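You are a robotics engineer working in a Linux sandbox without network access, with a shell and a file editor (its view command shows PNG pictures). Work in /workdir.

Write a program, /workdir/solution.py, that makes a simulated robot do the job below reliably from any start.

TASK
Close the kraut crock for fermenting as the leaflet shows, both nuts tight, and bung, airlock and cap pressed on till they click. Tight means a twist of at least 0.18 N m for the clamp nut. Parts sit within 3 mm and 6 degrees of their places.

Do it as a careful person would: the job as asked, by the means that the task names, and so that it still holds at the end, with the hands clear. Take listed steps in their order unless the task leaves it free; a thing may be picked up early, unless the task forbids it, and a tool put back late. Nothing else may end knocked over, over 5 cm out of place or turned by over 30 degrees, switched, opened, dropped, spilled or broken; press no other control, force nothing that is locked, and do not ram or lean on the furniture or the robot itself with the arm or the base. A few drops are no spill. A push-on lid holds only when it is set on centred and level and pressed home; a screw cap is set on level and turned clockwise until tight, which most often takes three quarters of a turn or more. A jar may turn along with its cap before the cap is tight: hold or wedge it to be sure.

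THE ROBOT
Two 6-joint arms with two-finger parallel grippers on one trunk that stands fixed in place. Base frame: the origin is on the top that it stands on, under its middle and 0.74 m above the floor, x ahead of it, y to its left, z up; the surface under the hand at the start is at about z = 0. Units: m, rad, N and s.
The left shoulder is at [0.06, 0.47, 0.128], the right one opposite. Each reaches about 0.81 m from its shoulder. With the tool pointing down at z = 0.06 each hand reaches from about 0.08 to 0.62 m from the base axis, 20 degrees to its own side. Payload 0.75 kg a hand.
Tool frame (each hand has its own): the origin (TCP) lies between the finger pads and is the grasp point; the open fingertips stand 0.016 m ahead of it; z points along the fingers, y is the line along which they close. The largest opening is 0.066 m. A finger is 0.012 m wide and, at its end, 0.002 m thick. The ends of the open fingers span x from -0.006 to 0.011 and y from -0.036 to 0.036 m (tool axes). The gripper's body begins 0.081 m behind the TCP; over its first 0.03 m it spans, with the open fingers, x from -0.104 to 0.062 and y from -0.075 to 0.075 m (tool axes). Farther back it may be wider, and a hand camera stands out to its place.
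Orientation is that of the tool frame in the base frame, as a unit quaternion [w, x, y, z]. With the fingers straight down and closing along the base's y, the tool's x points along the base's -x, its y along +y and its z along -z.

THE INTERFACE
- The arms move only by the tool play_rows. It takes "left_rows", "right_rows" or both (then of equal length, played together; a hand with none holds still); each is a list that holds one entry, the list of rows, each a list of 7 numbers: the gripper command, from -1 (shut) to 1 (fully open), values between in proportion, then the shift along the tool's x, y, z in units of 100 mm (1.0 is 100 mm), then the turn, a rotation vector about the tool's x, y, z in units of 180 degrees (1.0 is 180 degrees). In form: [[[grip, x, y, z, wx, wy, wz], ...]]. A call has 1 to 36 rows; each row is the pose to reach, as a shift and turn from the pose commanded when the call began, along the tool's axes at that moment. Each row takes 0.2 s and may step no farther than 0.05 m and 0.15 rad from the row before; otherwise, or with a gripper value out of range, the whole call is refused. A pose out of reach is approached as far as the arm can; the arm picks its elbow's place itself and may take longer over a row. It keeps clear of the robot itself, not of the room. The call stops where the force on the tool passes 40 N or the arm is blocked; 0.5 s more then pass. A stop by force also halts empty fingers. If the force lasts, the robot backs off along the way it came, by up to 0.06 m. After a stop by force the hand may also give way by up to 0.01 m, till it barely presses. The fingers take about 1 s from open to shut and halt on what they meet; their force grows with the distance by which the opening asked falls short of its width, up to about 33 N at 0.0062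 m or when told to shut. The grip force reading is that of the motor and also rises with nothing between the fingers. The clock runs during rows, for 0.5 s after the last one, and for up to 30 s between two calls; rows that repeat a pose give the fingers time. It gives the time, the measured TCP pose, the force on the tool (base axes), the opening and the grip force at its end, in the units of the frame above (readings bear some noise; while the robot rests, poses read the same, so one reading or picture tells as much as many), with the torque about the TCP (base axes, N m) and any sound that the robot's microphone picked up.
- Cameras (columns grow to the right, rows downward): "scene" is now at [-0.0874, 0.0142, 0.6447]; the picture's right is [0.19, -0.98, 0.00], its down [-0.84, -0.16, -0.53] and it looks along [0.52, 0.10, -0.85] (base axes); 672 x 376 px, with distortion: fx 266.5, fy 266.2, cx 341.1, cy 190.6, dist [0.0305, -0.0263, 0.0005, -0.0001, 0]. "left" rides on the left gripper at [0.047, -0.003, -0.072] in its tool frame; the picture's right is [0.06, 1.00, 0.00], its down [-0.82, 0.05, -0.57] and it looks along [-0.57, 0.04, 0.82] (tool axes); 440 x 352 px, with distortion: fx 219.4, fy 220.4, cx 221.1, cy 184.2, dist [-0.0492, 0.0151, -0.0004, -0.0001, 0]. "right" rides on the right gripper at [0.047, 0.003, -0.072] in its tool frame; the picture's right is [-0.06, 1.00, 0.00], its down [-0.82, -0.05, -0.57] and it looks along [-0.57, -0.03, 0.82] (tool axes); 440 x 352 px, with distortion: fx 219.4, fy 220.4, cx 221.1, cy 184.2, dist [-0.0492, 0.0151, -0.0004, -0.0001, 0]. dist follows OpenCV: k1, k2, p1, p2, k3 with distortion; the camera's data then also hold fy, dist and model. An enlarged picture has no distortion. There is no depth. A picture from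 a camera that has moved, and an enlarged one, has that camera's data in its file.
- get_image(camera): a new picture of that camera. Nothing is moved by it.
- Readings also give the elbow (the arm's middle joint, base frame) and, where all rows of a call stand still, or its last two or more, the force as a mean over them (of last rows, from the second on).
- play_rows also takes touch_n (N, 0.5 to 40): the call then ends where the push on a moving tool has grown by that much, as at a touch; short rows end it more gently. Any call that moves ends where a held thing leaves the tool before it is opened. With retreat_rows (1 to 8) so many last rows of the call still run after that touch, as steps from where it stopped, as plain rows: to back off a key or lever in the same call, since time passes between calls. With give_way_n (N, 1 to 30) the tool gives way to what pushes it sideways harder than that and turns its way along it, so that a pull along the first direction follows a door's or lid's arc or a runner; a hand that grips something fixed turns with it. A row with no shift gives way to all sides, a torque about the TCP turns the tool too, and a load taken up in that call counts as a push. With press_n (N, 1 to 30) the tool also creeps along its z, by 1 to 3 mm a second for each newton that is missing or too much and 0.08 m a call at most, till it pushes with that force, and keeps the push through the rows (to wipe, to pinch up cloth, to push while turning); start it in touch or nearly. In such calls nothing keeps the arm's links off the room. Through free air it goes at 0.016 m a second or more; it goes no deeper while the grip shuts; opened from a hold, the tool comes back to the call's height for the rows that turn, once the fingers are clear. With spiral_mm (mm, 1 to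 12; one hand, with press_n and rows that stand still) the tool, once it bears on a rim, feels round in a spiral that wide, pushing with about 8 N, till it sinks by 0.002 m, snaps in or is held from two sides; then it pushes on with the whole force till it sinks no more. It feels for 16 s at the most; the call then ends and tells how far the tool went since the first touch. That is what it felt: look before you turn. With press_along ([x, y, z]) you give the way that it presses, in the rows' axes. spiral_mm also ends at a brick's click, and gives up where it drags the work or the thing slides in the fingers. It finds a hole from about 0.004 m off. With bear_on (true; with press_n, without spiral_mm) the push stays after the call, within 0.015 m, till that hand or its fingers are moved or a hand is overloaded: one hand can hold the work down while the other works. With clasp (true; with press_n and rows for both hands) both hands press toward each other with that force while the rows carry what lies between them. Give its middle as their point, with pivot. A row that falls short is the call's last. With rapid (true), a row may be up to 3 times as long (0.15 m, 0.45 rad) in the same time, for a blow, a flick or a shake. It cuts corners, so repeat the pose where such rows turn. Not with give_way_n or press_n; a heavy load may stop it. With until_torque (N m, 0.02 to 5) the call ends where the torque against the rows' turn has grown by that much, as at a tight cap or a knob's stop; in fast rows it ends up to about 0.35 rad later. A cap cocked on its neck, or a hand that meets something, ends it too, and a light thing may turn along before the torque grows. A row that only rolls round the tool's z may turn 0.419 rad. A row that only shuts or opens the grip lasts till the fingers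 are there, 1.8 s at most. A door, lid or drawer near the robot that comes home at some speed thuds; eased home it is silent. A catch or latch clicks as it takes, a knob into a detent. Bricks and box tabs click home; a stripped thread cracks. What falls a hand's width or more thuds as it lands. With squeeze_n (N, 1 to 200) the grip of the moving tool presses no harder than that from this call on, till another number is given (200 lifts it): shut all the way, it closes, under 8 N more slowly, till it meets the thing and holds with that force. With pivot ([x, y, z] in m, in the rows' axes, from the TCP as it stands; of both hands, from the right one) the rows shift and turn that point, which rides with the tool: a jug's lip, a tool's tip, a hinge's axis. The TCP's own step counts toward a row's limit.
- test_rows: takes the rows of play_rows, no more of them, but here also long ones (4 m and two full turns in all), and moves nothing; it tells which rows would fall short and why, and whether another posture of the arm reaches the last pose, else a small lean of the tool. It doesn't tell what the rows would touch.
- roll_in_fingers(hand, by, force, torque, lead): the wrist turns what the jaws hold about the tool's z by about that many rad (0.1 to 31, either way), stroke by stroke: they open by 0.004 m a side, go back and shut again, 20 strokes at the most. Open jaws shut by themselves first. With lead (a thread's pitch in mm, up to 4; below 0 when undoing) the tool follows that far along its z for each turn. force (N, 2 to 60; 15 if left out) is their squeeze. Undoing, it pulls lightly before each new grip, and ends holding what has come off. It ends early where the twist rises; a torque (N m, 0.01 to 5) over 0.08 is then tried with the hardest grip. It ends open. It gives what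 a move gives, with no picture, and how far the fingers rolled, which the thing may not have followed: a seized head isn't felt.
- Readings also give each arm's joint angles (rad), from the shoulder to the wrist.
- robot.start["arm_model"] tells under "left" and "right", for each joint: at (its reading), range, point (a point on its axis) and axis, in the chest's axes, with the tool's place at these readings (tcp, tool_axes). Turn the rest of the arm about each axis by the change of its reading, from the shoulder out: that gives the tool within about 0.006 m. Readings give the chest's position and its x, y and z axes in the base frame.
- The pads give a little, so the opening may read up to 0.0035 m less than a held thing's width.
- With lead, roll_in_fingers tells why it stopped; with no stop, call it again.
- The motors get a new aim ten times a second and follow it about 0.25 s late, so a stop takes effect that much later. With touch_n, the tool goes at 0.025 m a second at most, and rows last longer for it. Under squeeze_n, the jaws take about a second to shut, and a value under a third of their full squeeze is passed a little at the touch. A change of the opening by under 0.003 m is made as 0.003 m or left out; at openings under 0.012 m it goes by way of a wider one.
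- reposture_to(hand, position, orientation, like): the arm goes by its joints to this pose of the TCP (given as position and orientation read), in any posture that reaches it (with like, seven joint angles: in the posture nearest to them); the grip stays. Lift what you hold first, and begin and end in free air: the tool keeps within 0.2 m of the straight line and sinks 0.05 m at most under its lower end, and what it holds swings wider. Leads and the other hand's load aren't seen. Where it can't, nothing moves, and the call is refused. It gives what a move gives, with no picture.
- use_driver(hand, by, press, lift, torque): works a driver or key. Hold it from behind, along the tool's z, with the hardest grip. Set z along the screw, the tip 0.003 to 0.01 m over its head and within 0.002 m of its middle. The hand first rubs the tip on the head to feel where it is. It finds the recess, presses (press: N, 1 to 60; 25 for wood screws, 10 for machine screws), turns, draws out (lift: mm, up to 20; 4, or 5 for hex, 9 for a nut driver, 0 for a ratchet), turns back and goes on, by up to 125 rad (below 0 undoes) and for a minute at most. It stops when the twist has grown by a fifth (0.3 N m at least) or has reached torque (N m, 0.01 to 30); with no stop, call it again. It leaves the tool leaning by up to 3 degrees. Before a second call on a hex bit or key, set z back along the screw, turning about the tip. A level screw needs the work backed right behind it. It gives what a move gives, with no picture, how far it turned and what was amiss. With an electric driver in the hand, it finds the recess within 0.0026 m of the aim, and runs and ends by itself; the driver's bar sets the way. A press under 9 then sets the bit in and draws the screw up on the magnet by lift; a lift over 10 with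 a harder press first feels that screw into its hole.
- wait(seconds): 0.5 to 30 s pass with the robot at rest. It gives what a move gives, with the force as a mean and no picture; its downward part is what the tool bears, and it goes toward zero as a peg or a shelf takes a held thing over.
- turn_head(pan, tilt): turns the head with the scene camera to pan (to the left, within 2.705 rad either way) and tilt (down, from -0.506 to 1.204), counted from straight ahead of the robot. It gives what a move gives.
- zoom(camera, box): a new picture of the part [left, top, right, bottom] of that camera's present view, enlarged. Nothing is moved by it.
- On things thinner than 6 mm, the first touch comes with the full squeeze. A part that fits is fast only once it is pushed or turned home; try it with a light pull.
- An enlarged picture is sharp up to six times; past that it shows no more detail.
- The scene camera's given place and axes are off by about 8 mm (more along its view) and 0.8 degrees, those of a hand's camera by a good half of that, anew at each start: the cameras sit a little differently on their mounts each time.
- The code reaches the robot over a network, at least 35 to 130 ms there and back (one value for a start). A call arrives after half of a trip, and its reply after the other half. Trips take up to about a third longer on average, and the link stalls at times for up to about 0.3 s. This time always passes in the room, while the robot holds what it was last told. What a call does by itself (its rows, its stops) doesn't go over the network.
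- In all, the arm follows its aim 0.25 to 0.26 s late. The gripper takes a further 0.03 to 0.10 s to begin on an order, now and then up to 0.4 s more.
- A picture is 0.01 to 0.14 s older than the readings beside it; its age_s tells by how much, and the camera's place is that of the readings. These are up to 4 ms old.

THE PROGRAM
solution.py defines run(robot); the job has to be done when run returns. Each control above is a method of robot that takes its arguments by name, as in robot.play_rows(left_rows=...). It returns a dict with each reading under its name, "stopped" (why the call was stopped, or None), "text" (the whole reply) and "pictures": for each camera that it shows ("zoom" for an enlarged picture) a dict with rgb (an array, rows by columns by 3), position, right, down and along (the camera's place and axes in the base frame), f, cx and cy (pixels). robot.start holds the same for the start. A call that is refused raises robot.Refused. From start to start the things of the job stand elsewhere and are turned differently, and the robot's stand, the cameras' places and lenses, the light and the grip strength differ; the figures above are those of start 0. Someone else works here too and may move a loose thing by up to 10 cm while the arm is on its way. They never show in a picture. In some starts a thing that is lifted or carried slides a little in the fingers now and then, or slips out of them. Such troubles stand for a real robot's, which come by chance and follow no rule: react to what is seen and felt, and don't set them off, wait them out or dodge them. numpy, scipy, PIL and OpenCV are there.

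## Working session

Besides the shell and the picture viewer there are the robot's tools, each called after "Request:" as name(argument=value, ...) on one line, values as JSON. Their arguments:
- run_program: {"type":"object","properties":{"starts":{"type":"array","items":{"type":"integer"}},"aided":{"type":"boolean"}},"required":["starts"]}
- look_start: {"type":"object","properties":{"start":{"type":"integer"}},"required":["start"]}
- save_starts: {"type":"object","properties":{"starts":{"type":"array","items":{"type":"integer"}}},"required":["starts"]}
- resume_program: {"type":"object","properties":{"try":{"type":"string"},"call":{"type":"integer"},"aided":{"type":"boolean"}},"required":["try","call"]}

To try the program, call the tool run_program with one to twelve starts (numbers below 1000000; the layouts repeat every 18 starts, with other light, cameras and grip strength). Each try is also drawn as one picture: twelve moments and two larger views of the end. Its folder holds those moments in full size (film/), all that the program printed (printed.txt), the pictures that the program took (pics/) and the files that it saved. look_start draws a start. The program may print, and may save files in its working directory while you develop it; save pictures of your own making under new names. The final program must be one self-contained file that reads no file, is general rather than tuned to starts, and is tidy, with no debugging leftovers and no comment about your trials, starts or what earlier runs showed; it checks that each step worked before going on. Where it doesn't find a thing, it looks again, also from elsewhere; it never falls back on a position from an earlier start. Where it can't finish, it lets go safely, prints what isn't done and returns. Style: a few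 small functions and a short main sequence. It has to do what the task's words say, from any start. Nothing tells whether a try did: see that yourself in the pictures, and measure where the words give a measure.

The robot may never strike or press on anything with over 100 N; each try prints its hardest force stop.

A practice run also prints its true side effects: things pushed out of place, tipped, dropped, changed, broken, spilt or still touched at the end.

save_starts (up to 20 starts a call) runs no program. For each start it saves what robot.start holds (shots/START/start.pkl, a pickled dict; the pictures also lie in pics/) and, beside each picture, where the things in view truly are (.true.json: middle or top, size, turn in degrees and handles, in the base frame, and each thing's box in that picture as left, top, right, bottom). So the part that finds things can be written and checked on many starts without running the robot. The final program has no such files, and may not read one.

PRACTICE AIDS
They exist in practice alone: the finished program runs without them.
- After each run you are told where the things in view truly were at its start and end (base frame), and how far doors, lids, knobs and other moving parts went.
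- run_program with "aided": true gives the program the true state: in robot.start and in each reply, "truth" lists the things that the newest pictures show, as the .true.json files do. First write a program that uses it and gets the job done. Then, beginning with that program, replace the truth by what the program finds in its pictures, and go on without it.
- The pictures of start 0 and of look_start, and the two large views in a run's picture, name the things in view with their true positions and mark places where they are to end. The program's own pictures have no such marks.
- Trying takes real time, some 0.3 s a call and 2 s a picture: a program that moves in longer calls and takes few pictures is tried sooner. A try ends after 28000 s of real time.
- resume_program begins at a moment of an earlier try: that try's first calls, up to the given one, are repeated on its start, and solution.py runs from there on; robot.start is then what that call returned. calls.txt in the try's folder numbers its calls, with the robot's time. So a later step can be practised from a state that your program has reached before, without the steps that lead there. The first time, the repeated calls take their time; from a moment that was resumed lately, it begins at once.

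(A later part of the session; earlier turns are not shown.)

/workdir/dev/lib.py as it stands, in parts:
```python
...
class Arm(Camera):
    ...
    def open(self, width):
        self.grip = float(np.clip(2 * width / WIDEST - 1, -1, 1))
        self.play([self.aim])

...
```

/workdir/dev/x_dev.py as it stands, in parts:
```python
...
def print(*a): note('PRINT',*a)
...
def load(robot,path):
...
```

```bash
cd /workdir && cat src/g_handling.py src/h_fitting.py src/i_nuts.py src/z_main.py
```

```text
# ---------------------------------------------------------------- picking up and putting down

def measure_load(arm, picture=None):
    """Measures how the held part sits in the fingers."""
    part, pads = arm.load, arm.tool @ frame(PAD)
    if not holds(arm, part):
        raise Trouble(f'the {part.kind} has slipped out')
    picture = picture or arm.masked(arm.close_up(apply(arm.tool @ part.in_hand, part.shape.middle), part.shape.radius))
    for angles, reach, enough in (((0, -4, 4, -8, 8), 0.004, 0.45), ((0, *range(-78, 79, 12)), 0.012, 0.52)):
        poses = [pads @ spin('y', angle * DEG) @ frame(-PAD) @ part.in_hand for angle in angles]
        pose, quality = measure_one(picture, part.shape, poses, reach, spread([3, 0.5, 2], [1.5, 4, 3]), pads)
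        if quality > enough:
            part.in_hand = inv(arm.tool) @ pose
            return


def holds(arm, part):
    return 0.55 < arm.opening / MM / HANDLES[part.kind].width < 1.2


def park(bench, arms):
    for arm in arms:
        if abs(arm.q - parking(arm)).max() > 0.1:
            travel(bench, arm, parking(arm))
            arm.anchor()
        arm.trim = np.eye(4)


def pick(bench, part, move):
    arm, handle = move.arm, HANDLES[part.kind]
    park(bench, [other for other in bench.arms if other is not arm])
    arm.open(handle.opening * MM)
    travel(bench, arm, arm.joints_for(up(HOVER) @ part.pose @ move.grasp))
    picture = arm.masked(arm.close_up(part.middle, part.shape.radius + 0.015))
    picture.hide_behind(bench.bodies([part]), 2)
    pose, quality = locate(picture, part, [[part.pose]], 0.012, spread([10, 10, 2], [0.5, 0.5, 5]))
    reversed_, part.pose = pose[:3, 2] @ part.pose[:3, 2] < 0, pose if quality > 0.4 else None
    if part.pose is None or reversed_:
        raise Trouble(f'the {part.kind} is not where it was')
    goal = part.pose @ move.grasp
    arm.line(up(0.025) @ goal)
    arm.line(up(0.003) @ goal)
    arm.settle(goal, 1.0)
    arm.close(handle.force)
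    aside = apply(inv(arm.tool) @ goal, PAD)[1]
    part.in_hand, part.pose, arm.load = frame((0, -aside, 0)) @ inv(arm.tool) @ part.pose, None, part
    if not holds(arm, part):
        raise Trouble(f'missed the {part.kind}')
    if part.kind == 'bung':
        part.in_hand = max(twins(part.kind, part.in_hand), key=lambda pose: pose[1, 1])
        part.squashed = Shape(*[skin * (1, (arm.opening / MM + 0.5) / handle.width, 1) for skin in SHAPES['bung'].skins])
    if not arm.line(up(HOVER) @ arm.tool):
        raise Trouble(f'could not lift the {part.kind}')
    measure_load(arm)


def carry(bench, arm, target):
    """Takes the held part over the target; gives the index of the pose chosen there."""
    part = arm.load
    tools = target.poses @ inv(part.in_hand)
    costs = reach_costs(arm, tools, Terrain(bench.bodies()), HANDLES[part.kind], target.hover)
    if not np.isfinite(costs).any():
        raise Trouble(f'the {part.kind} cannot be set down as it is held')
    travel(bench, arm, arm.joints_for(up(target.hover) @ tools[costs.argmin()]))
    return costs.argmin()


def let_go(arm, lift=HOVER):
    part, arm.load = arm.load, None
    part.pose, part.squashed = arm.tool @ part.in_hand, None
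    arm.open(HANDLES[part.kind].opening * MM)
    arm.line(up(lift) @ arm.tool)


def put_down(bench, arm, target):
    part = arm.load
    pose = target.poses[carry(bench, arm, target)]
    arm.line(up(0.005) @ pose @ inv(part.in_hand))
    arm.settle(up(0.003) @ pose @ inv(part.in_hand), 1.5)
    arm.lower(0.004)
    let_go(arm)
    part.pose = pose


def fetch(bench, part, target):
    """Gets the part into a hand that can take it to the target."""
    for _ in range(4):
        move = Planner(bench, part).first_move(target)
        pick(bench, part, move)
        if move.target is target:
            return move.arm
        put_down(bench, move.arm, move.target)
    raise Trouble(f'no grip found for the {part.kind}')


def empty_hand(bench, arm):
    """Draws a hand back after trouble, and sets what it still holds on the table."""
    part = arm.load
    if part:
        arm.close(HANDLES[part.kind].force)
    if part and not holds(arm, part):
        arm.load = part.squashed = None
    if not arm.load:
        arm.open(max(arm.opening + 0.012, 0.03))
    arm.line(up(0.05) @ arm.tool)
    if arm.load:
        put_down(bench, arm, Planner(bench, part).spot_for_load(arm))


# ---------------------------------------------------------------- fitting parts

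@dataclass
class Seat:
    """A place on another part. What goes there may touch from entry mm above it, and is let go drop mm above it."""
    on: Part
    offset: np.ndarray
    entry: float
    drop: float = 0.0

    @property
    def pose(self):
        return self.on.pose @ self.offset


def sight(bench, arm, part, seat):
    """Fits a part and the crock to close-ups from the hand and the head at once, and trims the arm to agree.

    Gives the poses of the part and of its seat.
    """
    held, parts = part is arm.load, bench.assembly(but=part)
    middle = apply(arm.tool @ part.in_hand if held else part.pose, part.shape.middle)
    top = apply(bench.crock.pose, np.array([0, 0, 0.13]))
    near = arm.masked(arm.close_up(middle, max(part.shape.radius, 0.06)))
    far = bench.head.close_up((middle + top) / 2, 0.09)
    far.hide_behind(fingers(FINGERS, arm.tool, arm.opening) + [(HAND, arm.tool)], 8)

    def shift(picture, bodies, reach=0.008):
        return measure(picture, [bodies], frame(top), reach, spread([8, 8, 0.1], [0.01, 0.01, 2]))[0][0] @ inv(bodies[0][1])

    if held:
        measure_load(arm, near.with_hidden([p.body for p in parts]))
    pose = arm.tool @ part.in_hand if held else part.pose
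    bench.move_crock(shift(far.with_hidden([(part.shape, pose)]), [p.body for p in parts]))
    if part.kind == 'lid':
        view = shift(near, [(part.shape, pose)]) @ inv(shift(far, [(part.shape, pose)]))
    else:
        view = shift(near.with_hidden([(part.shape, pose)]), [p.body for p in parts])
    if not held:
        pose = measure_one(near, part.shape, [view @ pose], 0.005, spread([3, 3, 1], 2))[0]
    basis = arm.tool @ frame(PAD) if held else frame(middle)

    def poses(x):
        """The view from the hand, the part in that view, and the poses of the crock's parts."""
        return [nudge_about(top, x[0]) @ view, basis @ nudge(x[1]) @ inv(basis) @ pose,
                *[nudge_about(top, x[2]) @ nudge_about(p.middle, y) @ p.pose for p, y in zip(parts, x[3:])]]

    def scene(x):
        view, pose, *others = poses(x.reshape(-1, 6))
        bodies = [(p.shape, pose) for p, pose in zip([part] + parts, [inv(view) @ pose] + others)]
        return [[(shape, view @ pose) for shape, pose in bodies], bodies]

    sigma = [spread([2, 2, 0.7], [0.4, 0.4, 1]), spread([2, 0.5, 1], [1.5, 3, 3]) if held else spread(3, 3),
             spread([2, 2, 0.01], [0.01, 0.01, 1]), *[spread(0.5, 0.4) * (0.01 if p is bench.crock else 1) for p in parts]]
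    result = fit([near, far], scene, np.ravel(sigma), (5, 3, 2, 2))
    own = np.arange(len(result.matched)) % (len(parts) + 1) == 0
    if result.quality(~own) < 0.4:
        raise Trouble('the crock is not where it was')
    if result.quality(own) < 0.4:
        raise Trouble(f'the {part.kind} is not seen at the crock')
    view, pose, *others = poses(result.x.reshape(-1, 6))
    if held:
        part.in_hand = inv(arm.tool) @ pose
    arm.trim = inv(view) @ arm.trim
    bench.move_crock(others[0] @ inv(bench.crock.pose))
    return inv(view) @ pose, others[parts.index(seat.on)] @ seat.offset


def misfit(part, pose, seated):
    """How far a pose lies aside from and above the seated one (mm), and how far it is turned (degrees)."""
    middle = frame(part.shape.middle)
    errors = twist(inv(twins(part.kind, seated) @ middle) @ pose @ middle) / spread(1, 1)
    error = errors[norm(errors[:, 3:]).argmin()]
    return norm(error[:2]), error[2], norm(error[3:] if part.kind in ('stone', 'lid') else error[3:5])


def hover(bench, arm, seat, twin, height, within, clearance=3):
    """Brings the held part by sight to a clearance from which lowering centres it at a height (mm) over its seat."""
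    part = arm.load
    for _ in range(3):
        pose, seated = sight(bench, arm, part, seat)
        goal = arm.swung(up(height * MM) @ seated @ twin @ inv(part.in_hand), clearance * MM)
        aside = norm((goal @ part.in_hand - pose)[:2, 3])
        arm.settle(goal, within, part.in_hand[:3, 3])
        if aside < 4 * within * MM:
            break
    return seated @ twin


def height_over(arm, seated):
    return (inv(seated) @ arm.tool @ arm.load.in_hand)[2, 3]


def enter(bench, part, seat):
    """Takes a part a little way into its seat. Gives the arm, the part's turn on the seat and its seated pose."""
    target = Target(twins(part.kind, seat.pose @ up(seat.drop * MM)), (seat.entry - seat.drop + 14) * MM, 2)
    arm = fetch(bench, part, target)
    twin = twins(part.kind, np.eye(4))[carry(bench, arm, target)]
    depth = max(seat.drop, seat.entry - 6)
    for _ in range(4):
        hover(bench, arm, seat, twin, seat.entry + 5, 2.5)
        seated = hover(bench, arm, seat, twin, seat.entry, 0.4)
        arm.lower(height_over(arm, seated) - depth * MM)
        pose, seated = sight(bench, arm, part, seat)
        aside, above, turned = misfit(part, pose, seated)
        if above < (depth + seat.entry) / 2 and aside < 2.5 and turned < 5:
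            return arm, twin, seated @ twin
        arm.line(up(0.012) @ arm.tool)
    raise Trouble(f'the {part.kind} does not go in')


def check_seated(bench, arm, part, seat, limits):
    """Looks at a part that has been let go; limits are those of its misfit."""
    part.pose = seat.pose
    try:
        part.pose, seated = sight(bench, arm, part, seat)
    except Trouble:
        part.pose = None
        raise
    part.fitted = all(np.less(misfit(part, part.pose, seated), limits))
    if not part.fitted:
        raise Trouble(f'the {part.kind} does not sit right')


def set_in(bench, part, seat, limits=(2.4, 2.5, 4)):
    """Lowers a part onto its seat and lets go."""
    arm, twin, seated = enter(bench, part, seat)
    if height_over(arm, seated) > (seat.drop + 8) * MM:
        loose = part.kind != 'lid'
        arm.line(up((seat.drop + 11 * loose) * MM) @ seated @ inv(part.in_hand), step=0.004, free=loose)
        if loose:
            seated = hover(bench, arm, seat, twin, seat.drop + 1, 0.5, 8)
    arm.lower(height_over(arm, seated) - seat.drop * MM)
    let_go(arm)
    check_seated(bench, arm, part, seat, limits)
    return arm


def press_home(bench, arm, goal, point):
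    """Presses ever harder until there is a click."""
    for force in (0, 6, 10, 14, 18, 22, 25):
        if not arm.press(goal, force, point) or (force >= 14 and bench.clicks() > 0):
            break
    arm.line(arm.tool, free=False)


def check_clicked(bench, part):
    part.fitted = bench.clicks() > 0
    if not part.fitted:
        raise Trouble(f'the {part.kind} did not click')
    for arm in bench.arms:
        arm.clicks = 0


def push_in(bench, part, seat):
    """Pushes a held part into its seat till it clicks."""
    arm, _, seated = enter(bench, part, seat)
    press_home(bench, arm, seated @ inv(part.in_hand), part.in_hand[:3, 3])
    let_go(arm)
    check_seated(bench, arm, part, seat, (2.4, 2, 4))
    check_clicked(bench, part)


def press_on(bench, part, seat, opening):
    """Sets a part on its seat, and presses on its top with the fingertips till it clicks."""
    arm = set_in(bench, part, seat, (2.4, 7, 8))
    for _ in range(3):
        arm.open(opening * MM)
        goal, tip = arm.tool, np.array([3.2 - 5 * np.tanh(arm.tool[2, 0] / 0.05), 0, 16]) * MM
        goal[:3, 3] += apply(seat.pose, part.shape.middle * 2) - apply(goal, tip)
        arm.line(up(0.016) @ goal)
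        arm.settle(up(0.012) @ goal, 0.8, tip)
        press_home(bench, arm, goal, tip)
        arm.line(up(HOVER) @ goal)
        arm.open(HANDLES[part.kind].opening * MM)
        check_seated(bench, arm, part, seat, (2.4, 2, 4) if bench.clicks() > 0 else (2.4, 7, 8))
        if bench.clicks() > 0:
            break
    check_clicked(bench, part)


# ---------------------------------------------------------------- the nuts

TIGHT = 0.25
NUT_SEATED = 134.7
NUT_GRIP = up(0.0105)


def plan_stroke(bench, nut):
    """The arm and the tool poses, in the nut's frame, of the best clockwise stroke round it."""
    terrain, leans = Terrain(bench.bodies([nut])), np.arange(-45, 46, 5) * DEG
    pads = PAD * np.where(leans[:, None] == 0, (0, 1, 1), 1)
    tools = ROUND[::-1, None] @ NUT_GRIP @ spin('y', np.pi - leans) @ frame(-pads)
    costs = np.array([reach_costs(arm, nut.pose @ tools, terrain, HANDLES['nut'], 0.02) for arm in bench.arms])
    windows = (np.arange(36)[:, None] + np.arange(32)) % 36
    lengths = (costs - 3 * leans ** 2 < 1.2)[:, windows].cumprod(2).sum(2)
    if lengths.max() < 3:
        raise Trouble('no room to turn the nut')
    arm, first, lean = np.unravel_index(((lengths - 1) * np.exp(-abs(leans) / 0.35)).argmax(), lengths.shape)
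    return bench.arms[arm], tools[windows[first, :lengths[arm, first, lean]], lean]


def sweep(arm, axis, angle, rise, pace=1.1, **options):
    """Turns the hand about an upright axis; an upright hand only rolls. Tells whether it got all the way."""
    shares = np.linspace(0, 1, int(abs(angle) / 0.17) + 2)
    path = arm.joints_for(axis @ up(shares * rise) @ spin('z', shares * angle) @ inv(axis) @ arm.tool)
    if tilt(arm.tool) > np.pi - 0.06:
        path = arm.q + np.outer(shares, -angle * np.eye(6)[5])
    return arm.follow(arm.between(path, pace), free=False, **options)


def find_nut(bench, arm, nut, seat):
    """Measures how high the nut stands on its stud (mm)."""
    pose, seated = sight(bench, arm, nut, seat)
    aside, above, turned = misfit(nut, pose, seated)
    if aside > 2.5 or turned > 10:
        nut.pose, nut.fitted = pose, False
        raise Trouble('the nut is not on its stud')
    nut.pose = seated @ up(above * MM)
    return nut.pose[2, 3] / MM


def screw(bench, nut, seat, turns=np.inf):
    """Sets a nut on its stud if need be, and turns it clockwise, stroke by stroke, by some turns or until it is tight."""
    if not nut.fitted:
        set_in(bench, nut, seat, (2, 2, 8))
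    nut.pose = seat.pose @ up(nut.pose[2, 3] - seat.pose[2, 3])
    arm, stroke = plan_stroke(bench, nut)
    handle, span, turned, stalls = HANDLES['nut'], (len(stroke) - 1) * 10 * DEG, 0, 0
    note('stroke', arm.side, len(stroke), 180 - tilt(stroke[0]) / DEG)
    park(bench, [other for other in bench.arms if other is not arm])
    arm.open(handle.opening * MM)
    travel(bench, arm, arm.joints_for(up(0.02) @ nut.pose @ stroke[0]))
    while turned < min(turns, 14) * 2 * np.pi and stalls < 2:
        height = find_nut(bench, arm, nut, seat)
        arm.settle(nut.pose @ stroke[0], 0.7, (inv(stroke[0]) @ NUT_GRIP)[:3, 3])
        arm.close(handle.force)
        if not holds(arm, nut):
            raise Trouble('missed the nut')
        start = arm.tool
        free = sweep(arm, nut.pose, -span, -span / 2 / np.pi * MM, 0.3 if stalls else 1.1, until_torque=TIGHT)
        turn = inv(nut.pose) @ arm.tool @ inv(start) @ nut.pose
        angle = (0.3 - np.arctan2(turn[1, 0], turn[0, 0])) % (2 * np.pi) - 0.3
        probe(arm, nut, height, angle, start)
        turned, stalls = turned + angle, 0 if free else stalls + 1
        arm.open(handle.opening * MM)
        sweep(arm, nut.pose, angle, 0)
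    arm.line(up(0.025) @ arm.tool)
    if turns == np.inf and (stalls < 2 or height > NUT_SEATED + 2.5):
        raise Trouble('the nut does not get tight')


# ---------------------------------------------------------------- the job

# Tool positions (y toward the arm's side) with yaw, lean and the lean's azimuth, from the arm's own azimuth.
LOOKOUTS = [((0.28, 0.28, 0.25), 0.0, 0.1, 0.0), ((0.22, 0.12, 0.25), -1.0, 0.15, -0.8),
            ((0.38, 0.12, 0.25), 1.1, 0.3, 0.3), ((0.47, 0.03, 0.27), 0.0, 0.65, 0.0),
            ((0.30, 0.10, 0.24), 2.4, 0.45, 1.2), ((0.36, 0.16, 0.22), -2.3, 0.45, -1.3)]
FAR_LOOKOUTS = [((0.48, 0.30, 0.22), 1.2, 0.1, 0.0), ((0.45, 0.16, 0.25), 0.0, 0.3, 0.0)]
TRIES = 6


def lookouts(arm, places=LOOKOUTS):
    for position, yaw, lean, toward in places:
        position = np.multiply(position, (1, arm.sign, 1))
        azimuth = np.arctan2(*(position - arm.shoulder)[1::-1])
        yield arm.joints_for(pointing(position, azimuth - arm.sign * yaw, lean, azimuth - arm.sign * toward))


def parking(arm):
    return arm.inverse(pointing(arm.shoulder + (0.24, 0, 0.12)))


def get_ready(robot):
    arms = [Arm(robot, side) for side in ('left', 'right')]
    for arm in arms:
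        arm.play([parking(arm)])
        arm.anchor()
        arm.calibrate_mount()
    bench = Bench(Head(robot), arms)
    bench.find_leaflet()
    bench.spot(bench.head, bench.parts, doubt=10)
    bench.level()
    for arm in arms:
        for q in lookouts(arm):
            arm.play([q, q])
            arm.calibrate_joints(arm.overview()[0], [part.body for part in bench.known(bench.named('leaflet'))])
            if len(arm.sightings) > 2:
                bench.spot(arm, bench.parts)
        arm.play([parking(arm)])
    return bench


def survey(bench, part):
    """With the hands empty and out of the way, looks the table over, and searches it for the part if need be."""
    for arm in bench.arms:
        if arm.load or arm.troubled:
            empty_hand(bench, arm)
        arm.troubled = False
    park(bench, bench.arms)
    bench.follow_crock()
    bench.refresh()
    for arm in bench.arms:
        for q in lookouts(arm, LOOKOUTS + FAR_LOOKOUTS):
            if part.pose is None:
                travel(bench, arm, q)
                bench.spot(arm, [part])
        park(bench, [arm])
    if part.pose is None:
        raise Trouble(f'the {part.kind} is not to be found')


def attempt(bench, step, part, *details):
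    """Carries a step out, starting afresh after trouble."""
    for _ in range(TRIES):
        try:
            survey(bench, part)
            return step(bench, part, *details)
        except (Trouble, bench.head.robot.Refused) as trouble:
            print(f'{part.kind}: {trouble}')
            for arm in bench.arms:
                arm.troubled = abs(arm.q - parking(arm)).max() > 0.1
    raise Trouble(f'gave up on the {part.kind}')
```

```bash
cd /workdir && cat build.py dev/x_dev.py dev/x_t.py dev/util.py dev/sum.sh dev/n.sh dev/mv.py dev/v.py tmp/p1.py
```

```text
import sys,glob
src=''.join(open(f).read() for f in sorted(glob.glob('/workdir/src/[a-z]_*.py')))
open('/workdir/dev/lib.py','w').write(src)
open('/workdir/solution.py','w').write(src+''.join('\n\n'+open(f).read() for f in sys.argv[1:]))
import pickle,time,os,traceback,builtins
LOG=[]; CALLS=[0]; MOVES=[]; OUT=open('notes.txt','w')
np.set_printoptions(suppress=True,precision=1,linewidth=200)
T0=time.time()
def note(*a): builtins.print(f'[{CALLS[0]}]',*[round(x,2) if isinstance(x,float) else x for x in a],flush=True,file=OUT)
def print(*a): note('PRINT',*a)
TRUTH=[None]
class Counted:
    def __init__(s,r): s.r=r; s.start=r.start; s.Refused=r.Refused
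    def __getattr__(s,n):
        f=getattr(s.r,n)
        def g(**k):
            CALLS[0]+=1; r=f(**k)
            if 'truth' in r: TRUTH[0]=r['truth']
            if n=='test_rows' and 'every row is in' not in r['text']: note('TEST',r['text'][:200])
            if n not in('zoom','test_rows','get_image'):
                MOVES.append(dict(call=CALLS[0],name=n,opt={a:b for a,b in k.items() if 'rows' not in a},reply={a:b for a,b in r.items() if a!='pictures'}))
                for l in r['text'].split('\n'):
                    if any(w in l.lower() for w in('sound','click','thud','crack','heard')): note('SOUND',l[:150])
                if r.get('stopped'): note('STOP',r['stopped'][:110].replace('; the commanded pose is now the measured one',''))
            return r
        return g
def wrap(cls,name,after):
    f=getattr(cls,name)
    def g(*a,**k):
        r=f(*a,**k); after(r,*a,**k); return r
    setattr(cls,name,g)
def hook(name,after):
    f=globals()[name]
    def g(*a,**k):
        r=f(*a,**k); after(r,*a,**k); return r
    globals()[name]=g
def _played(r,a,path,**k): MOVES[-1].update(side=a.side,aim=path[-1].copy(),q=a.q.copy(),tool=a.tool,sag=a.sag.copy(),rows=len(path),ok=r)
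wrap(Arm,'play',_played)
_fit=fit; LAST=[None]; KEEP=[False]
def kind_of(shape): return ([k for k,v in SHAPES.items() if v is shape]+['bung'])[0]
def fit(pictures,scene,*a,**k):
    r=_fit(pictures,scene,*a,**k); LAST[0]=(pictures,scene,r); return r
def pack(p): return dict(jpg=cv2.imencode('.jpg',p.rgb,[cv2.IMWRITE_JPEG_QUALITY,97,cv2.IMWRITE_JPEG_SAMPLING_FACTOR,cv2.IMWRITE_JPEG_SAMPLING_FACTOR_444])[1],f=p.f,centre=p.centre,pose=p.pose,png=cv2.imencode('.png',(p.screen*2000).astype(np.uint16))[1])
def keep(tag):
    pictures,scene,r=LAST[0]; n=0
    for p,b in zip(pictures,scene(r.x)):
        LOG.append(dict(call=CALLS[0],tag=tag,kinds=[kind_of(s) for s,_ in b],poses=[T for _,T in b],q=r.quality(slice(n,n+len(b))),pic=pack(p),truth=TRUTH[0])); n+=len(b)
def _measured(r,picture,scenes,basis,reach,sigma):
    import inspect
    if 'sight' not in [f.function for f in inspect.stack(0)[1:5]]:
        LOG.append(dict(call=CALLS[0],tag='m',kinds=[kind_of(s) for s,_ in scenes[0]],poses=r[0],q=r[1],pic=pack(picture),truth=TRUTH[0]))
hook('measure',_measured)
def true_rel(bench,part,pose):
    if not TRUTH[0]: return ''
    c=[t for t in TRUTH[0] if t['name']=='kraut crock']; m=apply(pose,part.shape.middle)
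    p=sorted([t for t in TRUTH[0] if t['name'].endswith(part.kind)],key=lambda t:norm(t['centre']-m))
    if not c or not p: return ''
    C=frame((*c[0]['centre'][:2],0),(0,0,c[0]['yaw']*DEG))
    if C[:2,0]@bench.crock.pose[:2,0]<0: C=C@spin('z',np.pi)
    return 'true',apply(inv(C),np.array(p[0]['centre']))*1e3,p[0]['tilt']
_sight=sight
def sight(bench,arm,part,seat):
    try: pose,seated=_sight(bench,arm,part,seat)
    finally: keep('sight'); qs=[round(float(l['q']),2) for l in LOG[-2:]]
    rel=inv(bench.crock.pose)@pose
    note(' sight',part.kind,arm.side[0],*qs,apply(rel,part.shape.middle)*1e3,*true_rel(bench,part,pose),'mis',np.array(misfit(part,pose,seated)),'trim',(apply(arm.trim,pose[:3,3])-pose[:3,3])*1e3)
    return pose,seated
def probe(arm,nut,height,angle,start):
    r=arm.reply; s=arm.side; g=apply(inv(start),apply(nut.pose,NUT_GRIP[:3,3]))
    note('h %.1f turn %.0f'%(height,angle/DEG),'dev',(apply(arm.tool,g)-apply(start,g))*1e3,'M',r[s+'_moment'],'w',r[s+'_grip_width'],'lag6 %.0f'%((arm.aim-arm.q)[5]*1e3),truth(arm,'nut',nut.middle) if AIDED[0] else '')
def _pressed(r,a,goal,force,point): note('  press',force,(apply(a.tool,point)-apply(goal,point))*1e3,'Fz',a.reply[a.side+'_force'][2])
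wrap(Arm,'press',_pressed)
hook('pick',lambda r,bench,part,move:note('picked',part.kind,move.arm.side,'cost %.1f lean %.0f'%(move.cost,180-tilt(move.arm.tool)/DEG),'w %.1f'%(move.arm.opening*1e3),twist(move.grasp@part.in_hand)/spread(1,1)))
def save(bench,start,tag):
    st=dict(start={k:v for k,v in start.items()},calls=CALLS[0],parts=[p.__dict__ for p in bench.parts],head=(bench.head.correction,bench.head.lens.pose,bench.head.lens.f,bench.head.lens.centre,bench.head.lens.size),
        arms=[{k:(bench.parts.index(v) if k=='load' and v else v) for k,v in a.__dict__.items() if k not in('robot','lens','reply')} for a in bench.arms])
    pickle.dump(st,open(f'state_{tag}.pkl','wb')); note('== saved',tag,'%.0f s'%(time.time()-T0),'cpu %.0f'%time.process_time())
    pickle.dump(dict(log=LOG,moves=MOVES),open('log.pkl','wb'))
def load(robot,path):
    st=pickle.load(open(path,'rb')); robot.start=st['start']; CALLS[0]=st['calls']
    arms=[Arm(robot,s) for s in('left','right')]; head=Head.__new__(Head); head.robot=robot; head.lens=Picture.__new__(Picture)
    head.correction,head.lens.pose,head.lens.f,head.lens.centre,head.lens.size=st['head']
    b=Bench(head,arms)
    for p,d in zip(b.parts,st['parts']): p.__dict__.update(d)
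    for a,d in zip(arms,st['arms']):
        a.__dict__.update({k:v for k,v in d.items() if k not in('low','high')})
        if a.load is not None: a.load=b.parts[a.load]
    return b
def dev_run(robot,job,state=None):
    robot=Counted(robot); AIDED[0]='truth' in robot.start; bench=None
    try:
        if state: bench=load(robot,state)
        else: bench=get_ready(robot); save(bench,robot.start,'ready')
        KEEP[0]=True
        job(bench,lambda tag:save(bench,robot.start,tag))
    except Exception as e:
        note('EXC',traceback.format_exc()[-900:] if not isinstance(e,Trouble) else (e,[f.name for f in traceback.extract_tb(e.__traceback__)][2:]))
        builtins.print('EXC',repr(e)[:100])
        if bench: save(bench,robot.start,'exc')
    pickle.dump(dict(log=LOG,moves=MOVES),open('log.pkl','wb'))
def truth(arm,name,near):
    t=arm.robot.zoom(camera=arm.side,box=[0,0,440,352]).get('truth',[])
    return [([round(c*1e3) for c in x['centre']],round(x['yaw']),x['tilt']) for x in t if name in x['name'] and norm(np.array(x['centre'][:2])-near[:2])<.04]
AIDED=[False]
def job(bench,save):
    c=bench.crock; z=lambda h:up(h*MM); st=bench.named('stone'); P=lambda k:bench.named(k)[0]; nu=bench.named('nut')
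    studs=[Seat(c,frame((x*MM,0,.1405)),8.2) for x in(STUD,-STUD)]
    steps=[('grid',set_in,P('grid'),Seat(c,z(74.6),45.5)),('stone1',set_in,st[0],Seat(c,z(78.4),42)),
       ('stone2',set_in,st[1],Seat(c,z(78.4)@spin('z',np.pi),42)),('seal',set_in,P('seal'),Seat(c,z(115),5,2.5),(2,1.2,1.1)),('lid',set_in,P('lid'),Seat(c,z(123.3),25.4),(2.4,1.5,2)),
       ('run1',screw,nu[0],studs[0],4),('tight2',screw,nu[1],studs[1]),('tight1',screw,nu[0],studs[0]),('again2',screw,nu[1],studs[1]),
       ('bung',press_on,P('bung'),Seat(P('lid'),z(14.5),11,4),16),('cup',push_in,P('cup'),Seat(P('bung'),z(6),17)),('bell',set_in,P('bell'),Seat(P('cup'),z(25),34,18),(2.8,2.5,6)),('cap',press_on,P('cap'),Seat(P('cup'),z(52),7,4),0)]
    for tag,*step in steps[[s[0] for s in steps].index(FROM):]:
        attempt(bench,*step); save(tag)
FROM='grid'
def run(robot): dev_run(robot,job)
import sys,glob,pickle,time; sys.path[:0]=['/workdir','/workdir/dev']
from lib import *
from mont import mont
np.set_printoptions(suppress=True,linewidth=200)
def true_pose(t):
    n=t['name'].split()[-1]; c=t['centre']; T=frame([c[0],c[1],0],[0,0,np.radians(t['yaw'])])
    if n=='stone': T=T@frame([0,-.0295,0])
    if n=='cup': T=T@frame([0,0,.0163],[0,np.pi/2,0])@frame([0,0,-.0295])
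    return n,T
def overlay(pic,bodies,scale=1,gamma=.7):
    im=cv2.resize((255*(pic.rgb[...,::-1]/255.)**gamma).astype(np.uint8),None,fx=scale,fy=scale,interpolation=cv2.INTER_CUBIC)
    D=pic.depths(bodies)
    for sh,T in bodies:
        for u,v in (pic.pixels(T,sh.points[pic.visible(sh,T,D)])[0]+.5)*scale-.5: cv2.circle(im,(int(round(u*8)),int(round(v*8))),5,(0,255,0),-1,cv2.LINE_AA,3)
    return im
def data(): return {int(f.split('start')[1].split('/')[0]):pickle.load(open(f,'rb')) for f in sorted(glob.glob('/workdir/runs/012_*/data.pkl'))}
def repic(d):
    if 'jpg' in d: d=dict(d,rgb=cv2.imdecode(d['jpg'],1),screen=cv2.imdecode(d['png'],-1)/2000)
    p=Picture(dict(rgb=d['rgb'],f=d['f'],cx=d['centre'][0],cy=d['centre'][1]),d['pose']); p.screen=d['screen'].astype(np.float32); return p
LAY=pickle.load(open('/workdir/tmp/layouts.pkl','rb'))
class Fake: start=pickle.load(open('/workdir/shots/0/start.pkl','rb'))
def load_state(path):
    st=pickle.load(open(path,'rb')) if 0 else __import__('util')._unpickle(path)
    class R: start=st['start']
    arms=[Arm(R,s) for s in('left','right')]; b=Bench(None,arms)
    for p,d in zip(b.parts,st['parts']): p.__dict__.update(d)
    for a,d in zip(arms,st['arms']):
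        a.__dict__.update({k:v for k,v in d.items() if k not in('low','high')})
        if a.load is not None: a.load=b.parts[a.load]
    return b
def _unpickle(path):
    import lib
    class U(pickle.Unpickler):
        def find_class(s,m,n): return getattr(lib,n) if hasattr(lib,n) and 'numpy' not in m else super().find_class(m,n)
    return U(open(path,'rb')).load()
#!/bin/bash
# sum.sh run starts... : troubles only
r=$1; shift
for s in "$@"; do echo "=== $s"; grep -E 'PRINT|STOP|EXC|SOUND|saved|TEST' runs/${r}_start$s/notes.txt | grep -v 'torque grew' | sed -E 's/ [0-9]+ s cpu [0-9]+//; s/== saved /+/; s/stopped in row [0-9]+ //; s/\(the readings.*//; s/PRINT //; s/SOUND heard: //' | cut -c1-95 | tr '\n' ' '; echo; done
#!/bin/bash
awk -F'[][]' -v a=$2 -v b=$3 '$2>=a && $2<=b' runs/$1/notes.txt | sed -E 's/ +/ /g; s/\[ /[/g; s/ \]/]/g; s/w 0.03 //; s/ trim.*//; s/ sight//; s/stopped in row [0-9]+ //' | cut -c1-${4:-135}
import sys; sys.path.insert(0,'/workdir/dev')
from util import *
run,a,b=sys.argv[1],int(sys.argv[2]),int(sys.argv[3])
for m in pickle.load(open(f'/workdir/runs/{run}/log.pkl','rb'))['moves']:
    if a<=m['call']<=b:
        if 'side' not in m: print(m['call'],m['name']); continue
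        s=m['side']; r=m['reply']; I=lambda v,k=1e3:' '.join('%d'%round(x*k) for x in v)
        print(m['call'],s[0],m['rows'],'p',I(m['tool'][:3,3]),'| q',I(m['q'],100),'| aim-q',I(m['aim']-m['q']),'| sag',I(m['sag']),'| F',I(r[s+'_force'],1),'w',I([r[s+'_grip_width']]),(r.get('stopped') or '')[-60:])
"""v.py cols scale run_start:call[r][:n] ..."""
import sys; sys.path.insert(0,'/workdir/dev')
from view import *
import functools
@functools.lru_cache(3)
def ent(r): return pickle.load(open(f'/workdir/runs/{r}/log.pkl','rb'))['log']
if __name__=='__main__':
  run=sys.argv[1]; cols,H=int(sys.argv[2]),float(sys.argv[3]); ims=[]
  for spec in sys.argv[4:]:
    s,c,raw,n=re.match(r'(\d+):(\d+)(r?):?(-?\d*)',spec).groups(); es=[e for e in ent(f'{run}_start{s}') if e['call']==int(c)]
    for e in ([es[int(n)]] if n else es):
        p=repic(e['pic']); im=draw(e,H/p.size[1],bool(raw),''); w=int(H*1.25)
        if im.shape[1]>w:
            u=int(p.pixels(e['poses'][0],SHAPES[e['kinds'][0]].middle)[0][0]*H/p.size[1]); x=int(np.clip(u-w//2,0,im.shape[1]-w)); im=im[:,x:x+w].copy()
        cv2.rectangle(im,(0,0),(200,18),(0,0,0),-1); cv2.putText(im,spec+' %s %.2f'%(e['kinds'][0],e['q']),(3,14),0,.45,(0,255,255),1,cv2.LINE_AA); ims.append(im)
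  sheet(ims,cols)
import sys; sys.path.insert(0,'dev')
from util import *
import lib
def mkbench(k,seed=0):
    arms=[Arm(Fake,s) for s in('left','right')]
    b=Bench(None,arms); rng=np.random.default_rng(seed)
    for a in arms: a.errors[:6]=rng.normal(size=6)*1.5*DEG*(seed>0)
    for t in LAY[k]:
        n,T=true_pose(t)
        p=[p for p in b.named(n) if p.pose is None][0]; p.pose=T
    return b
def seats(b):
    c=b.crock; z=lambda h:up(h*MM); st=b.named('stone'); P=lambda k:b.named(k)[0]; nu=b.named('nut')
    return [(P('grid'),Seat(c,z(74.6),45.5)),(st[0],Seat(c,z(78.4),42)),(st[1],Seat(c,z(78.4)@spin('z',np.pi),42)),(P('seal'),Seat(c,z(115),5,2.5)),(P('lid'),Seat(c,z(123.3),25.4)),
      *[(n,Seat(c,frame((x*MM,0,.1405)),8.2)) for n,x in zip(nu,(80,-80))],(P('bung'),Seat(P('lid'),z(14.5),11,4)),(P('cup'),Seat(P('bung'),z(6),17)),(P('bell'),Seat(P('cup'),z(25),34,18)),(P('cap'),Seat(P('cup'),z(52),7,4))]
if __name__=='__main__':
  for k in map(int,sys.argv[2:]):
    b=mkbench(k,int(sys.argv[1])*(k+1)); out=[]; t0=time.time()
    for part,seat in seats(b):
        if part.pose is None: part.pose=seat.pose; out.append(part.kind+' hidden'); continue
        s=part.kind[:3]+':'
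        tg=Target(twins(part.kind,seat.pose@up(seat.drop*MM)),(seat.entry-seat.drop+14)*MM,2.0)
        for i in range(4):
            try: pl=Planner(b,part); m=pl.first_move(tg)
            except Trouble as e: s+=' FAIL '+str(e); break
            tool=part.pose@m.grasp
            c=reach_costs(m.arm,m.target.poses@m.grasp,pl.terrain,pl.handle,m.target.hover)
            P=m.target.poses[c.argmin()]
            s+=' %s%d>%d(%.1f)'%(m.arm.side[0],180-tilt(tool)/DEG+.5,180-tilt(P@m.grasp)/DEG+.5,m.cost)
            part.pose=P
            if m.target is tg: break
        part.pose=seat.pose
        if part.kind=='nut':
            try: a,st=plan_stroke(b,part); s+=' [%s %d/%d]'%(a.side[0],len(st)*10-10,180.5-tilt(st[0])/DEG)
            except Trouble: s+=' NOSTROKE'
        out.append(s)
    print(k,'%.0fs'%(time.time()-t0),'|'.join(out),flush=True)
```

View /workdir/start0/pics/000_scene.png

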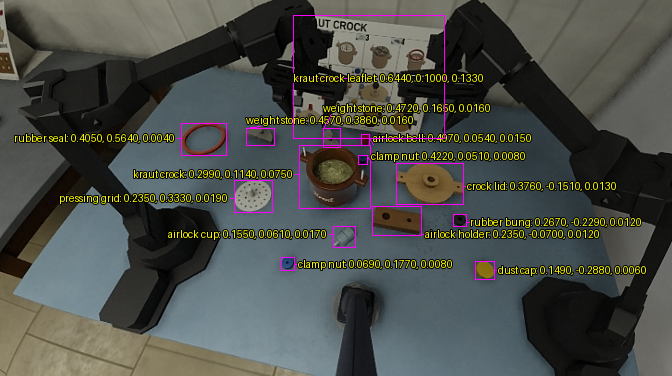

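```bash
cd /workdir && python3 build.py dev/x_dev.py dev/x_t.py && cat > tmp/g1.py <<'E'
import sys; sys.path.insert(0,'/workdir/dev')
from util import *
import matplotlib
E
python3 -c "import matplotlib" ; cat plot.py; cat > tmp/g1.py <<'E'
import sys; sys.path.insert(0,'/workdir/dev')
from util import *
for f in sorted(glob.glob('runs/030_*/log.pkl')):
    M=[m for m in pickle.load(open(f,'rb'))['moves'] if 'side' in m]
    for s in('left','right'):
        S=np.array([m['sag'] for m in M if m['side']==s])*1e3
        print(f[5:17],s[0],len(S),'p2',np.percentile(S,2,0).round(),'p50',np.median(S,0).round(),'p98',np.percentile(S,98,0).round())
E
python3 tmp/g1.py
```

```text
import numpy as np,cv2
def panel(series,w=300,h=260,line=True,title=''):
    im=np.full((h,w,3),255,np.uint8); X=np.concatenate([s[0] for s in series]); Y=np.concatenate([s[1] for s in series])
    f=lambda x,y:(int(10+(x-X.min())/(np.ptp(X)+1e-9)*(w-20)),int(h-10-(y-Y.min())/(np.ptp(Y)+1e-9)*(h-35)))
    cv2.line(im,f(X.min(),0),f(X.max(),0),(200,)*3); cv2.line(im,f(0,Y.min()),f(0,Y.max()),(200,)*3)
    for s,c in zip(series,[(200,0,0),(0,0,220),(0,150,0),(0,150,200)]*5):
        P=[f(x,y) for x,y in zip(*s)]
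        for p in P: cv2.circle(im,p,2,c,-1)
        if line: cv2.polylines(im,[np.array(P)],False,c)
    cv2.putText(im,f'{title} x{X.min():.3g}..{X.max():.3g} y{Y.min():.3g}..{Y.max():.3g}',(2,14),0,.42,(0,0,0)); return im
030_start1/l l 683 p2 [ -4. -62. -78. -11. -13. -19.] p50 [ -1. -29.  -4.   1.  -2.  -0.] p98 [ 2. 25. 14.  8. 82. 18.]
030_start1/l r 59 p2 [ -3. -31. -15.  -4.  -8.  -3.] p50 [  0. -20.  -6.   0.  -1.   1.] p98 [ 2. -9.  1.  2.  4.  9.]
030_start13/ l 258 p2 [ -4. -41. -13.  -5.  -9.  -5.] p50 [ -0. -28.  -5.   0.  -1.   0.] p98 [  3. -12.   4.   4.   5.   5.]
030_start13/ r 32 p2 [ -2. -30. -12.  -1.  -5.  -3.] p50 [ -0. -25.  -6.   0.   0.   0.] p98 [  0. -14.   1.   2.   5.   2.]
030_start14/ l 135 p2 [ -8. -41. -16.  -5.  -9.  -8.] p50 [  0. -21.  -6.  -1.  -0.   0.] p98 [ 3. 15.  7.  4.  8.  5.]
030_start14/ r 91 p2 [ -4. -37. -25.  -7.  -6.  -8.] p50 [  0. -21.  -7.  -1.   0.   0.] p98 [  7. -10.   2.   3.  11.   7.]
030_start16/ l 110 p2 [ -3. -24. -13.  -3.  -4.  -5.] p50 [ -0. -14.  -6.   0.   1.  -1.] p98 [ 3. -4. -2.  4.  8.  5.]
030_start16/ r 204 p2 [ -2. -36. -14. -10.  -9.  -6.] p50 [  0. -26.  -5.   0.  -0.   0.] p98 [ 5. -1.  3.  3.  7.  5.]
030_start17/ l 427 p2 [ -6. -37. -18.  -5. -15.  -7.] p50 [ -0. -21.  -6.  -1.   0.   0.] p98 [ 3. -4.  7.  5.  8.  5.]
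030_start17/ r 10 p2 [  0. -14.  -6.   0.   0.   0.] p50 [  0. -14.  -6.   0.   0.   0.] p98 [  0. -14.  -6.   0.   0.   0.]
030_start2/l l 477 p2 [ -4. -39. -17.  -6.  -7.  -7.] p50 [  0. -26.  -5.  -1.  -1.  -0.] p98 [ 3. -8.  5.  4. 10.  6.]
030_start2/l r 210 p2 [ -3. -42. -12.  -9. -10.  -4.] p50 [  0. -26.  -4.  -0.  -2.   1.] p98 [ 8. -3.  9.  6. 12. 19.]
030_start3/l l 78 p2 [ -4. -30. -12.  -4.  -4.  -1.] p50 [  0. -26.  -6.  -2.   0.   1.] p98 [ 2. -7. -1.  1.  5.  6.]
030_start3/l r 10 p2 [  0. -14.  -6.   0.   0.   0.] p50 [  0. -14.  -6.   0.   0.   0.] p98 [  0. -14.  -6.   0.   0.   0.]
030_start4/l l 191 p2 [ -3. -33. -16.  -4.  -6.  -5.] p50 [ -0. -24.  -6.   0.  -0.   0.] p98 [  3. -10.  -0.   3.   7.   4.]
030_start4/l r 46 p2 [ -3. -25. -16.  -4.  -5.  -7.] p50 [  0. -19.  -6.   0.   0.   0.] p98 [  2. -10.  -2.   4.   5.   3.]
030_start5/l l 300 p2 [ -3. -32. -17.  -4. -10. -15.] p50 [ -1. -22.  -6.   1.  -1.  -2.] p98 [ 3. -4.  4. 13.  8.  5.]
030_start5/l r 252 p2 [   -4.   -41. -8827.  -134.    -9.   -80.] p50 [ -0. -24.  -8.   0.   0.  -1.] p98 [  33. 4450.    4.    9. 4518.    5.]
030_start6/l l 388 p2 [ -3. -49. -25.  -3.  -8. -12.] p50 [ -1. -26.  -7.   2.   0.  -1.] p98 [ 2. -1.  0. 18. 12.  5.]
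030_start6/l r 26 p2 [ -1. -29. -22.  -0.  -3.  -2.] p50 [  0. -18.  -6.   0.   0.   0.] p98 [  3. -14.  -4.   0.  11.   3.]
030_start8/l l 60 p2 [ -2. -28. -15.  -3.  -7.  -2.] p50 [ -0. -21.  -6.   0.   0.   0.] p98 [  1. -11.  -1.   5.   8.   4.]
030_start8/l r 549 p2 [ -2. -41. -27.  -4.  -9.  -3.] p50 [  0. -29.  -6.   0.  -0.   0.] p98 [ 2. -8.  6.  4. 12.  5.]
030_start9/l l 252 p2 [ -2. -39. -11.  -3. -11.  -5.] p50 [ -1. -24.  -6.   1.   0.  -0.] p98 [  2. -11.   8.   3.   6.   4.]
030_start9/l r 208 p2 [ -3. -33. -17.  -4. -13.  -8.] p50 [  0. -26.  -6.   0.   0.  -1.] p98 [ 3. -9. 13.  6.  7. 13.]Traceback (most recent call last):
  File "<string>", line 1, in <module>
    import matplotlib
ModuleNotFoundError: No module named 'matplotlib'
```

```bash
cd /workdir && dev/sum.sh 030 1 2 3 4 5 6 8 9 13 14 16 17
```

```text
=== 1
[69] +ready [119] +grid [177] stone: the stone is not seen at the crock [230] stone: the stone is not seen at the crock [282] stone: the stone is not seen at the crock [337] stone: the stone is not seen at the crock [402] +stone1 [455] +stone2 [498] +seal [564] +lid [701] +run1 [1160] +tight2 [1175] nut: the nut is not on its stud [1195] STOP (left hand): the force on the tool passed its limit at 40 N  [1195] nut: could not lift the nut [1197] STOP (left hand): the force on the tool passed its limit at 40 N  [1199] STOP (left hand): the held thing left the tool [1199] nut: the arm was stopped on its way: (left hand): the held thing left the tool; the comm [1274] nut: the nut is not to be found [1343] nut: the nut is not to be found [1412] nut: the nut is not to be found [1412] EXC (Trouble('gave up on the nut'), ['attempt']) [1412] +exc 
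=== 2
[66] +ready [114] +grid [181] +stone1 [230] stone: the stone does not sit right [253] stone: the stone cannot be set down as it is held [326] +stone2 [367] +seal [411] +lid [529] +run1 [717] +tight2 [780] +tight1 [819] +again2 [843] bung: the bung is not seen at the crock [898] bung: the bung is not seen at the crock [962] bung: the bung is not seen at the crock [1023] bung: the bung is not seen at the crock [1098] snap [1103] +bung [1169] snap [1175] +cup [1220] +bell [1292] snap, pop [1293] snap [1299] +cap 
=== 3
[62] +ready [72] grid: the grid is not where it was [131] +grid [189] +stone1 [199] stone: no way to grip the stone where it is or where it goes [205] stone: no way to grip the stone where it is or where it goes [211] stone: no way to grip the stone where it is or where it goes [217] stone: no way to grip the stone where it is or where it goes [223] stone: no way to grip the stone where it is or where it goes [229] stone: no way to grip the stone where it is or where it goes [229] EXC (Trouble('gave up on the stone'), ['attempt']) [229] +exc 
=== 4
[62] +ready [117] +grid [168] +stone1 [248] +stone2 [291] seal: the seal does not sit right [310] seal: missed the seal [383] seal: the seal is not to be found [450] seal: the seal is not to be found [517] seal: the seal is not to be found [584] seal: the seal is not to be found [584] EXC (Trouble('gave up on the seal'), ['attempt']) [584] +exc 
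=== 5
[62] +ready [136] +grid [237] +stone1 [322] +stone2 [396] +seal [444] +lid [471] nut: the nut is not seen at the crock [495] nut: the nut is not where it was [769] +run1 [809] STOP (right hand): the force on the tool passed its limit at 40 N  [812] STOP (right hand): the force on the tool passed its limit at 40 N  [881] STOP (right hand): the force on the tool passed its limit at 87 N  [883] STOP (right hand): the force on the tool passed its limit at 47 N  [885] STOP (right hand): the force on the tool passed its limit at 40 N  [886] STOP (right hand): the force on the tool passed its limit at 40 N  [888] STOP (right hand): the force on the tool passed its limit at 40 N  [890] STOP (right hand): the force on the tool passed its limit at 49 N  [892] STOP (right hand): the force on the tool passed its limit at 40 N  [894] STOP (right hand): the force on the tool passed its limit at 42 N  [896] nut: the crock is not where it was [899] STOP (right hand): the force on the tool passed its limit at 40 N  [902] STOP (right hand): the force on the tool passed its limit at 46 N  [902] nut: the arm was stopped on its way: (right hand): the force on the tool passed its limit [905] STOP (right hand): the force on the tool passed its limit at 40 N  [908] STOP (right hand): the force on the tool passed its limit at 40 N  [908] nut: the arm was stopped on its way: (right hand): the force on the tool passed its limit [911] STOP (right hand): the force on the tool passed its limit at 41 N  [914] STOP (right hand): the force on the tool passed its limit at 40 N  [914] nut: the arm was stopped on its way: (right hand): the force on the tool passed its limit [917] STOP (right hand): the force on the tool passed its limit at 47 N  [920] STOP (right hand): the force on the tool passed its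 limit at 40 N  [920] nut: the arm was stopped on its way: (right hand): the force on the tool passed its limit [923] STOP (right hand): the force on the tool passed its limit at 40 N  [923] nut: no clear way for the arm [923] EXC (Trouble('gave up on the nut'), ['attempt']) [923] +exc 
=== 6
[62] +ready [118] +grid [190] stone: the stone is not seen at the crock [261] +stone1 [316] +stone2 [374] +seal [450] +lid [580] +run1 [709] nut: the nut is not seen at the crock [725] nut: the nut is not seen at the crock [741] nut: the nut is not seen at the crock [757] nut: the nut is not seen at the crock [772] nut: the nut is not seen at the crock [788] nut: the nut is not seen at the crock [788] EXC (Trouble('gave up on the nut'), ['attempt']) [788] +exc 
=== 8
[62] +ready [110] +grid [192] stone: the stone does not sit right [217] stone: the stone is not seen at the crock [279] +stone1 [355] +stone2 [427] +seal [519] lid: the lid does not go in [620] lid: the lid does not go in [721] lid: the lid does not go in [834] lid: the lid does not go in [932] lid: the lid does not go in [1037] lid: the lid does not go in [1037] EXC (Trouble('gave up on the lid'), ['attempt']) [1037] +exc 
=== 9
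[79] +ready [131] +grid [175] +stone1 [193] stone: no clear way for the arm [270] +stone2 [308] +seal [376] +lid [503] +run1 [773] +tight2 [840] +tight1 [876] STOP (right hand): the held thing left the tool [881] +again2 [890] bung: no way to grip the bung where it is or where it goes [895] bung: no way to grip the bung where it is or where it goes [900] bung: no way to grip the bung where it is or where it goes [905] bung: no way to grip the bung where it is or where it goes [910] bung: no way to grip the bung where it is or where it goes [915] bung: no way to grip the bung where it is or where it goes [915] EXC (Trouble('gave up on the bung'), ['attempt']) [915] +exc 
=== 13
[66] +ready [111] +grid [166] +stone1 [221] stone: the stone does not sit right [271] +stone2 [332] +seal [410] +lid [549] +run1 [558] nut: no way to grip the nut where it is or where it goes [563] nut: no way to grip the nut where it is or where it goes [568] nut: no way to grip the nut where it is or where it goes [573] nut: no way to grip the nut where it is or where it goes [578] nut: no way to grip the nut where it is or where it goes [583] nut: no way to grip the nut where it is or where it goes [583] EXC (Trouble('gave up on the nut'), ['attempt']) [583] +exc 
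=== 14
[62] +ready [116] +grid [170] +stone1 [233] +stone2 [257] seal: the seal is not seen at the crock [259] STOP (left hand): the held thing left the tool [342] seal: the seal is not to be found [411] seal: the seal is not to be found [480] seal: the seal is not to be found [548] seal: the seal is not to be found [617] seal: the seal is not to be found [617] EXC (Trouble('gave up on the seal'), ['attempt']) [617] +exc 
=== 16
[62] +ready [139] +grid [219] stone: the stone is not seen at the crock [277] stone: the stone is not seen at the crock [350] stone: the stone is not seen at the crock [422] +stone1 [437] STOP (right hand): the force on the tool passed its limit at 40 N  [468] +stone2 [488] seal: missed the seal [510] seal: missed the seal [531] seal: missed the seal [554] seal: missed the seal [574] seal: missed the seal [596] seal: missed the seal [596] EXC (Trouble('gave up on the seal'), ['attempt']) [596] +exc 
=== 17
[62] +ready [112] +grid [126] stone: the stone is not where it was [169] stone: the stone is not seen at the crock [229] stone: the stone is not seen at the crock [318] +stone1 [398] stone: the stone does not sit right [449] stone: the stone does not sit right [519] +stone2 [544] seal: the seal is not seen at the crock [559] STOP (left hand): the force on the tool passed its limit at 45 N  [587] seal: the seal is not seen at the crock [650] seal: the crock is not where it was [725] seal: the seal is not seen at the crock [768] seal: the seal is not seen at the crock [810] seal: the seal is not seen at the crock [810] EXC (Trouble('gave up on the seal'), ['attempt']) [810] +exc 
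```

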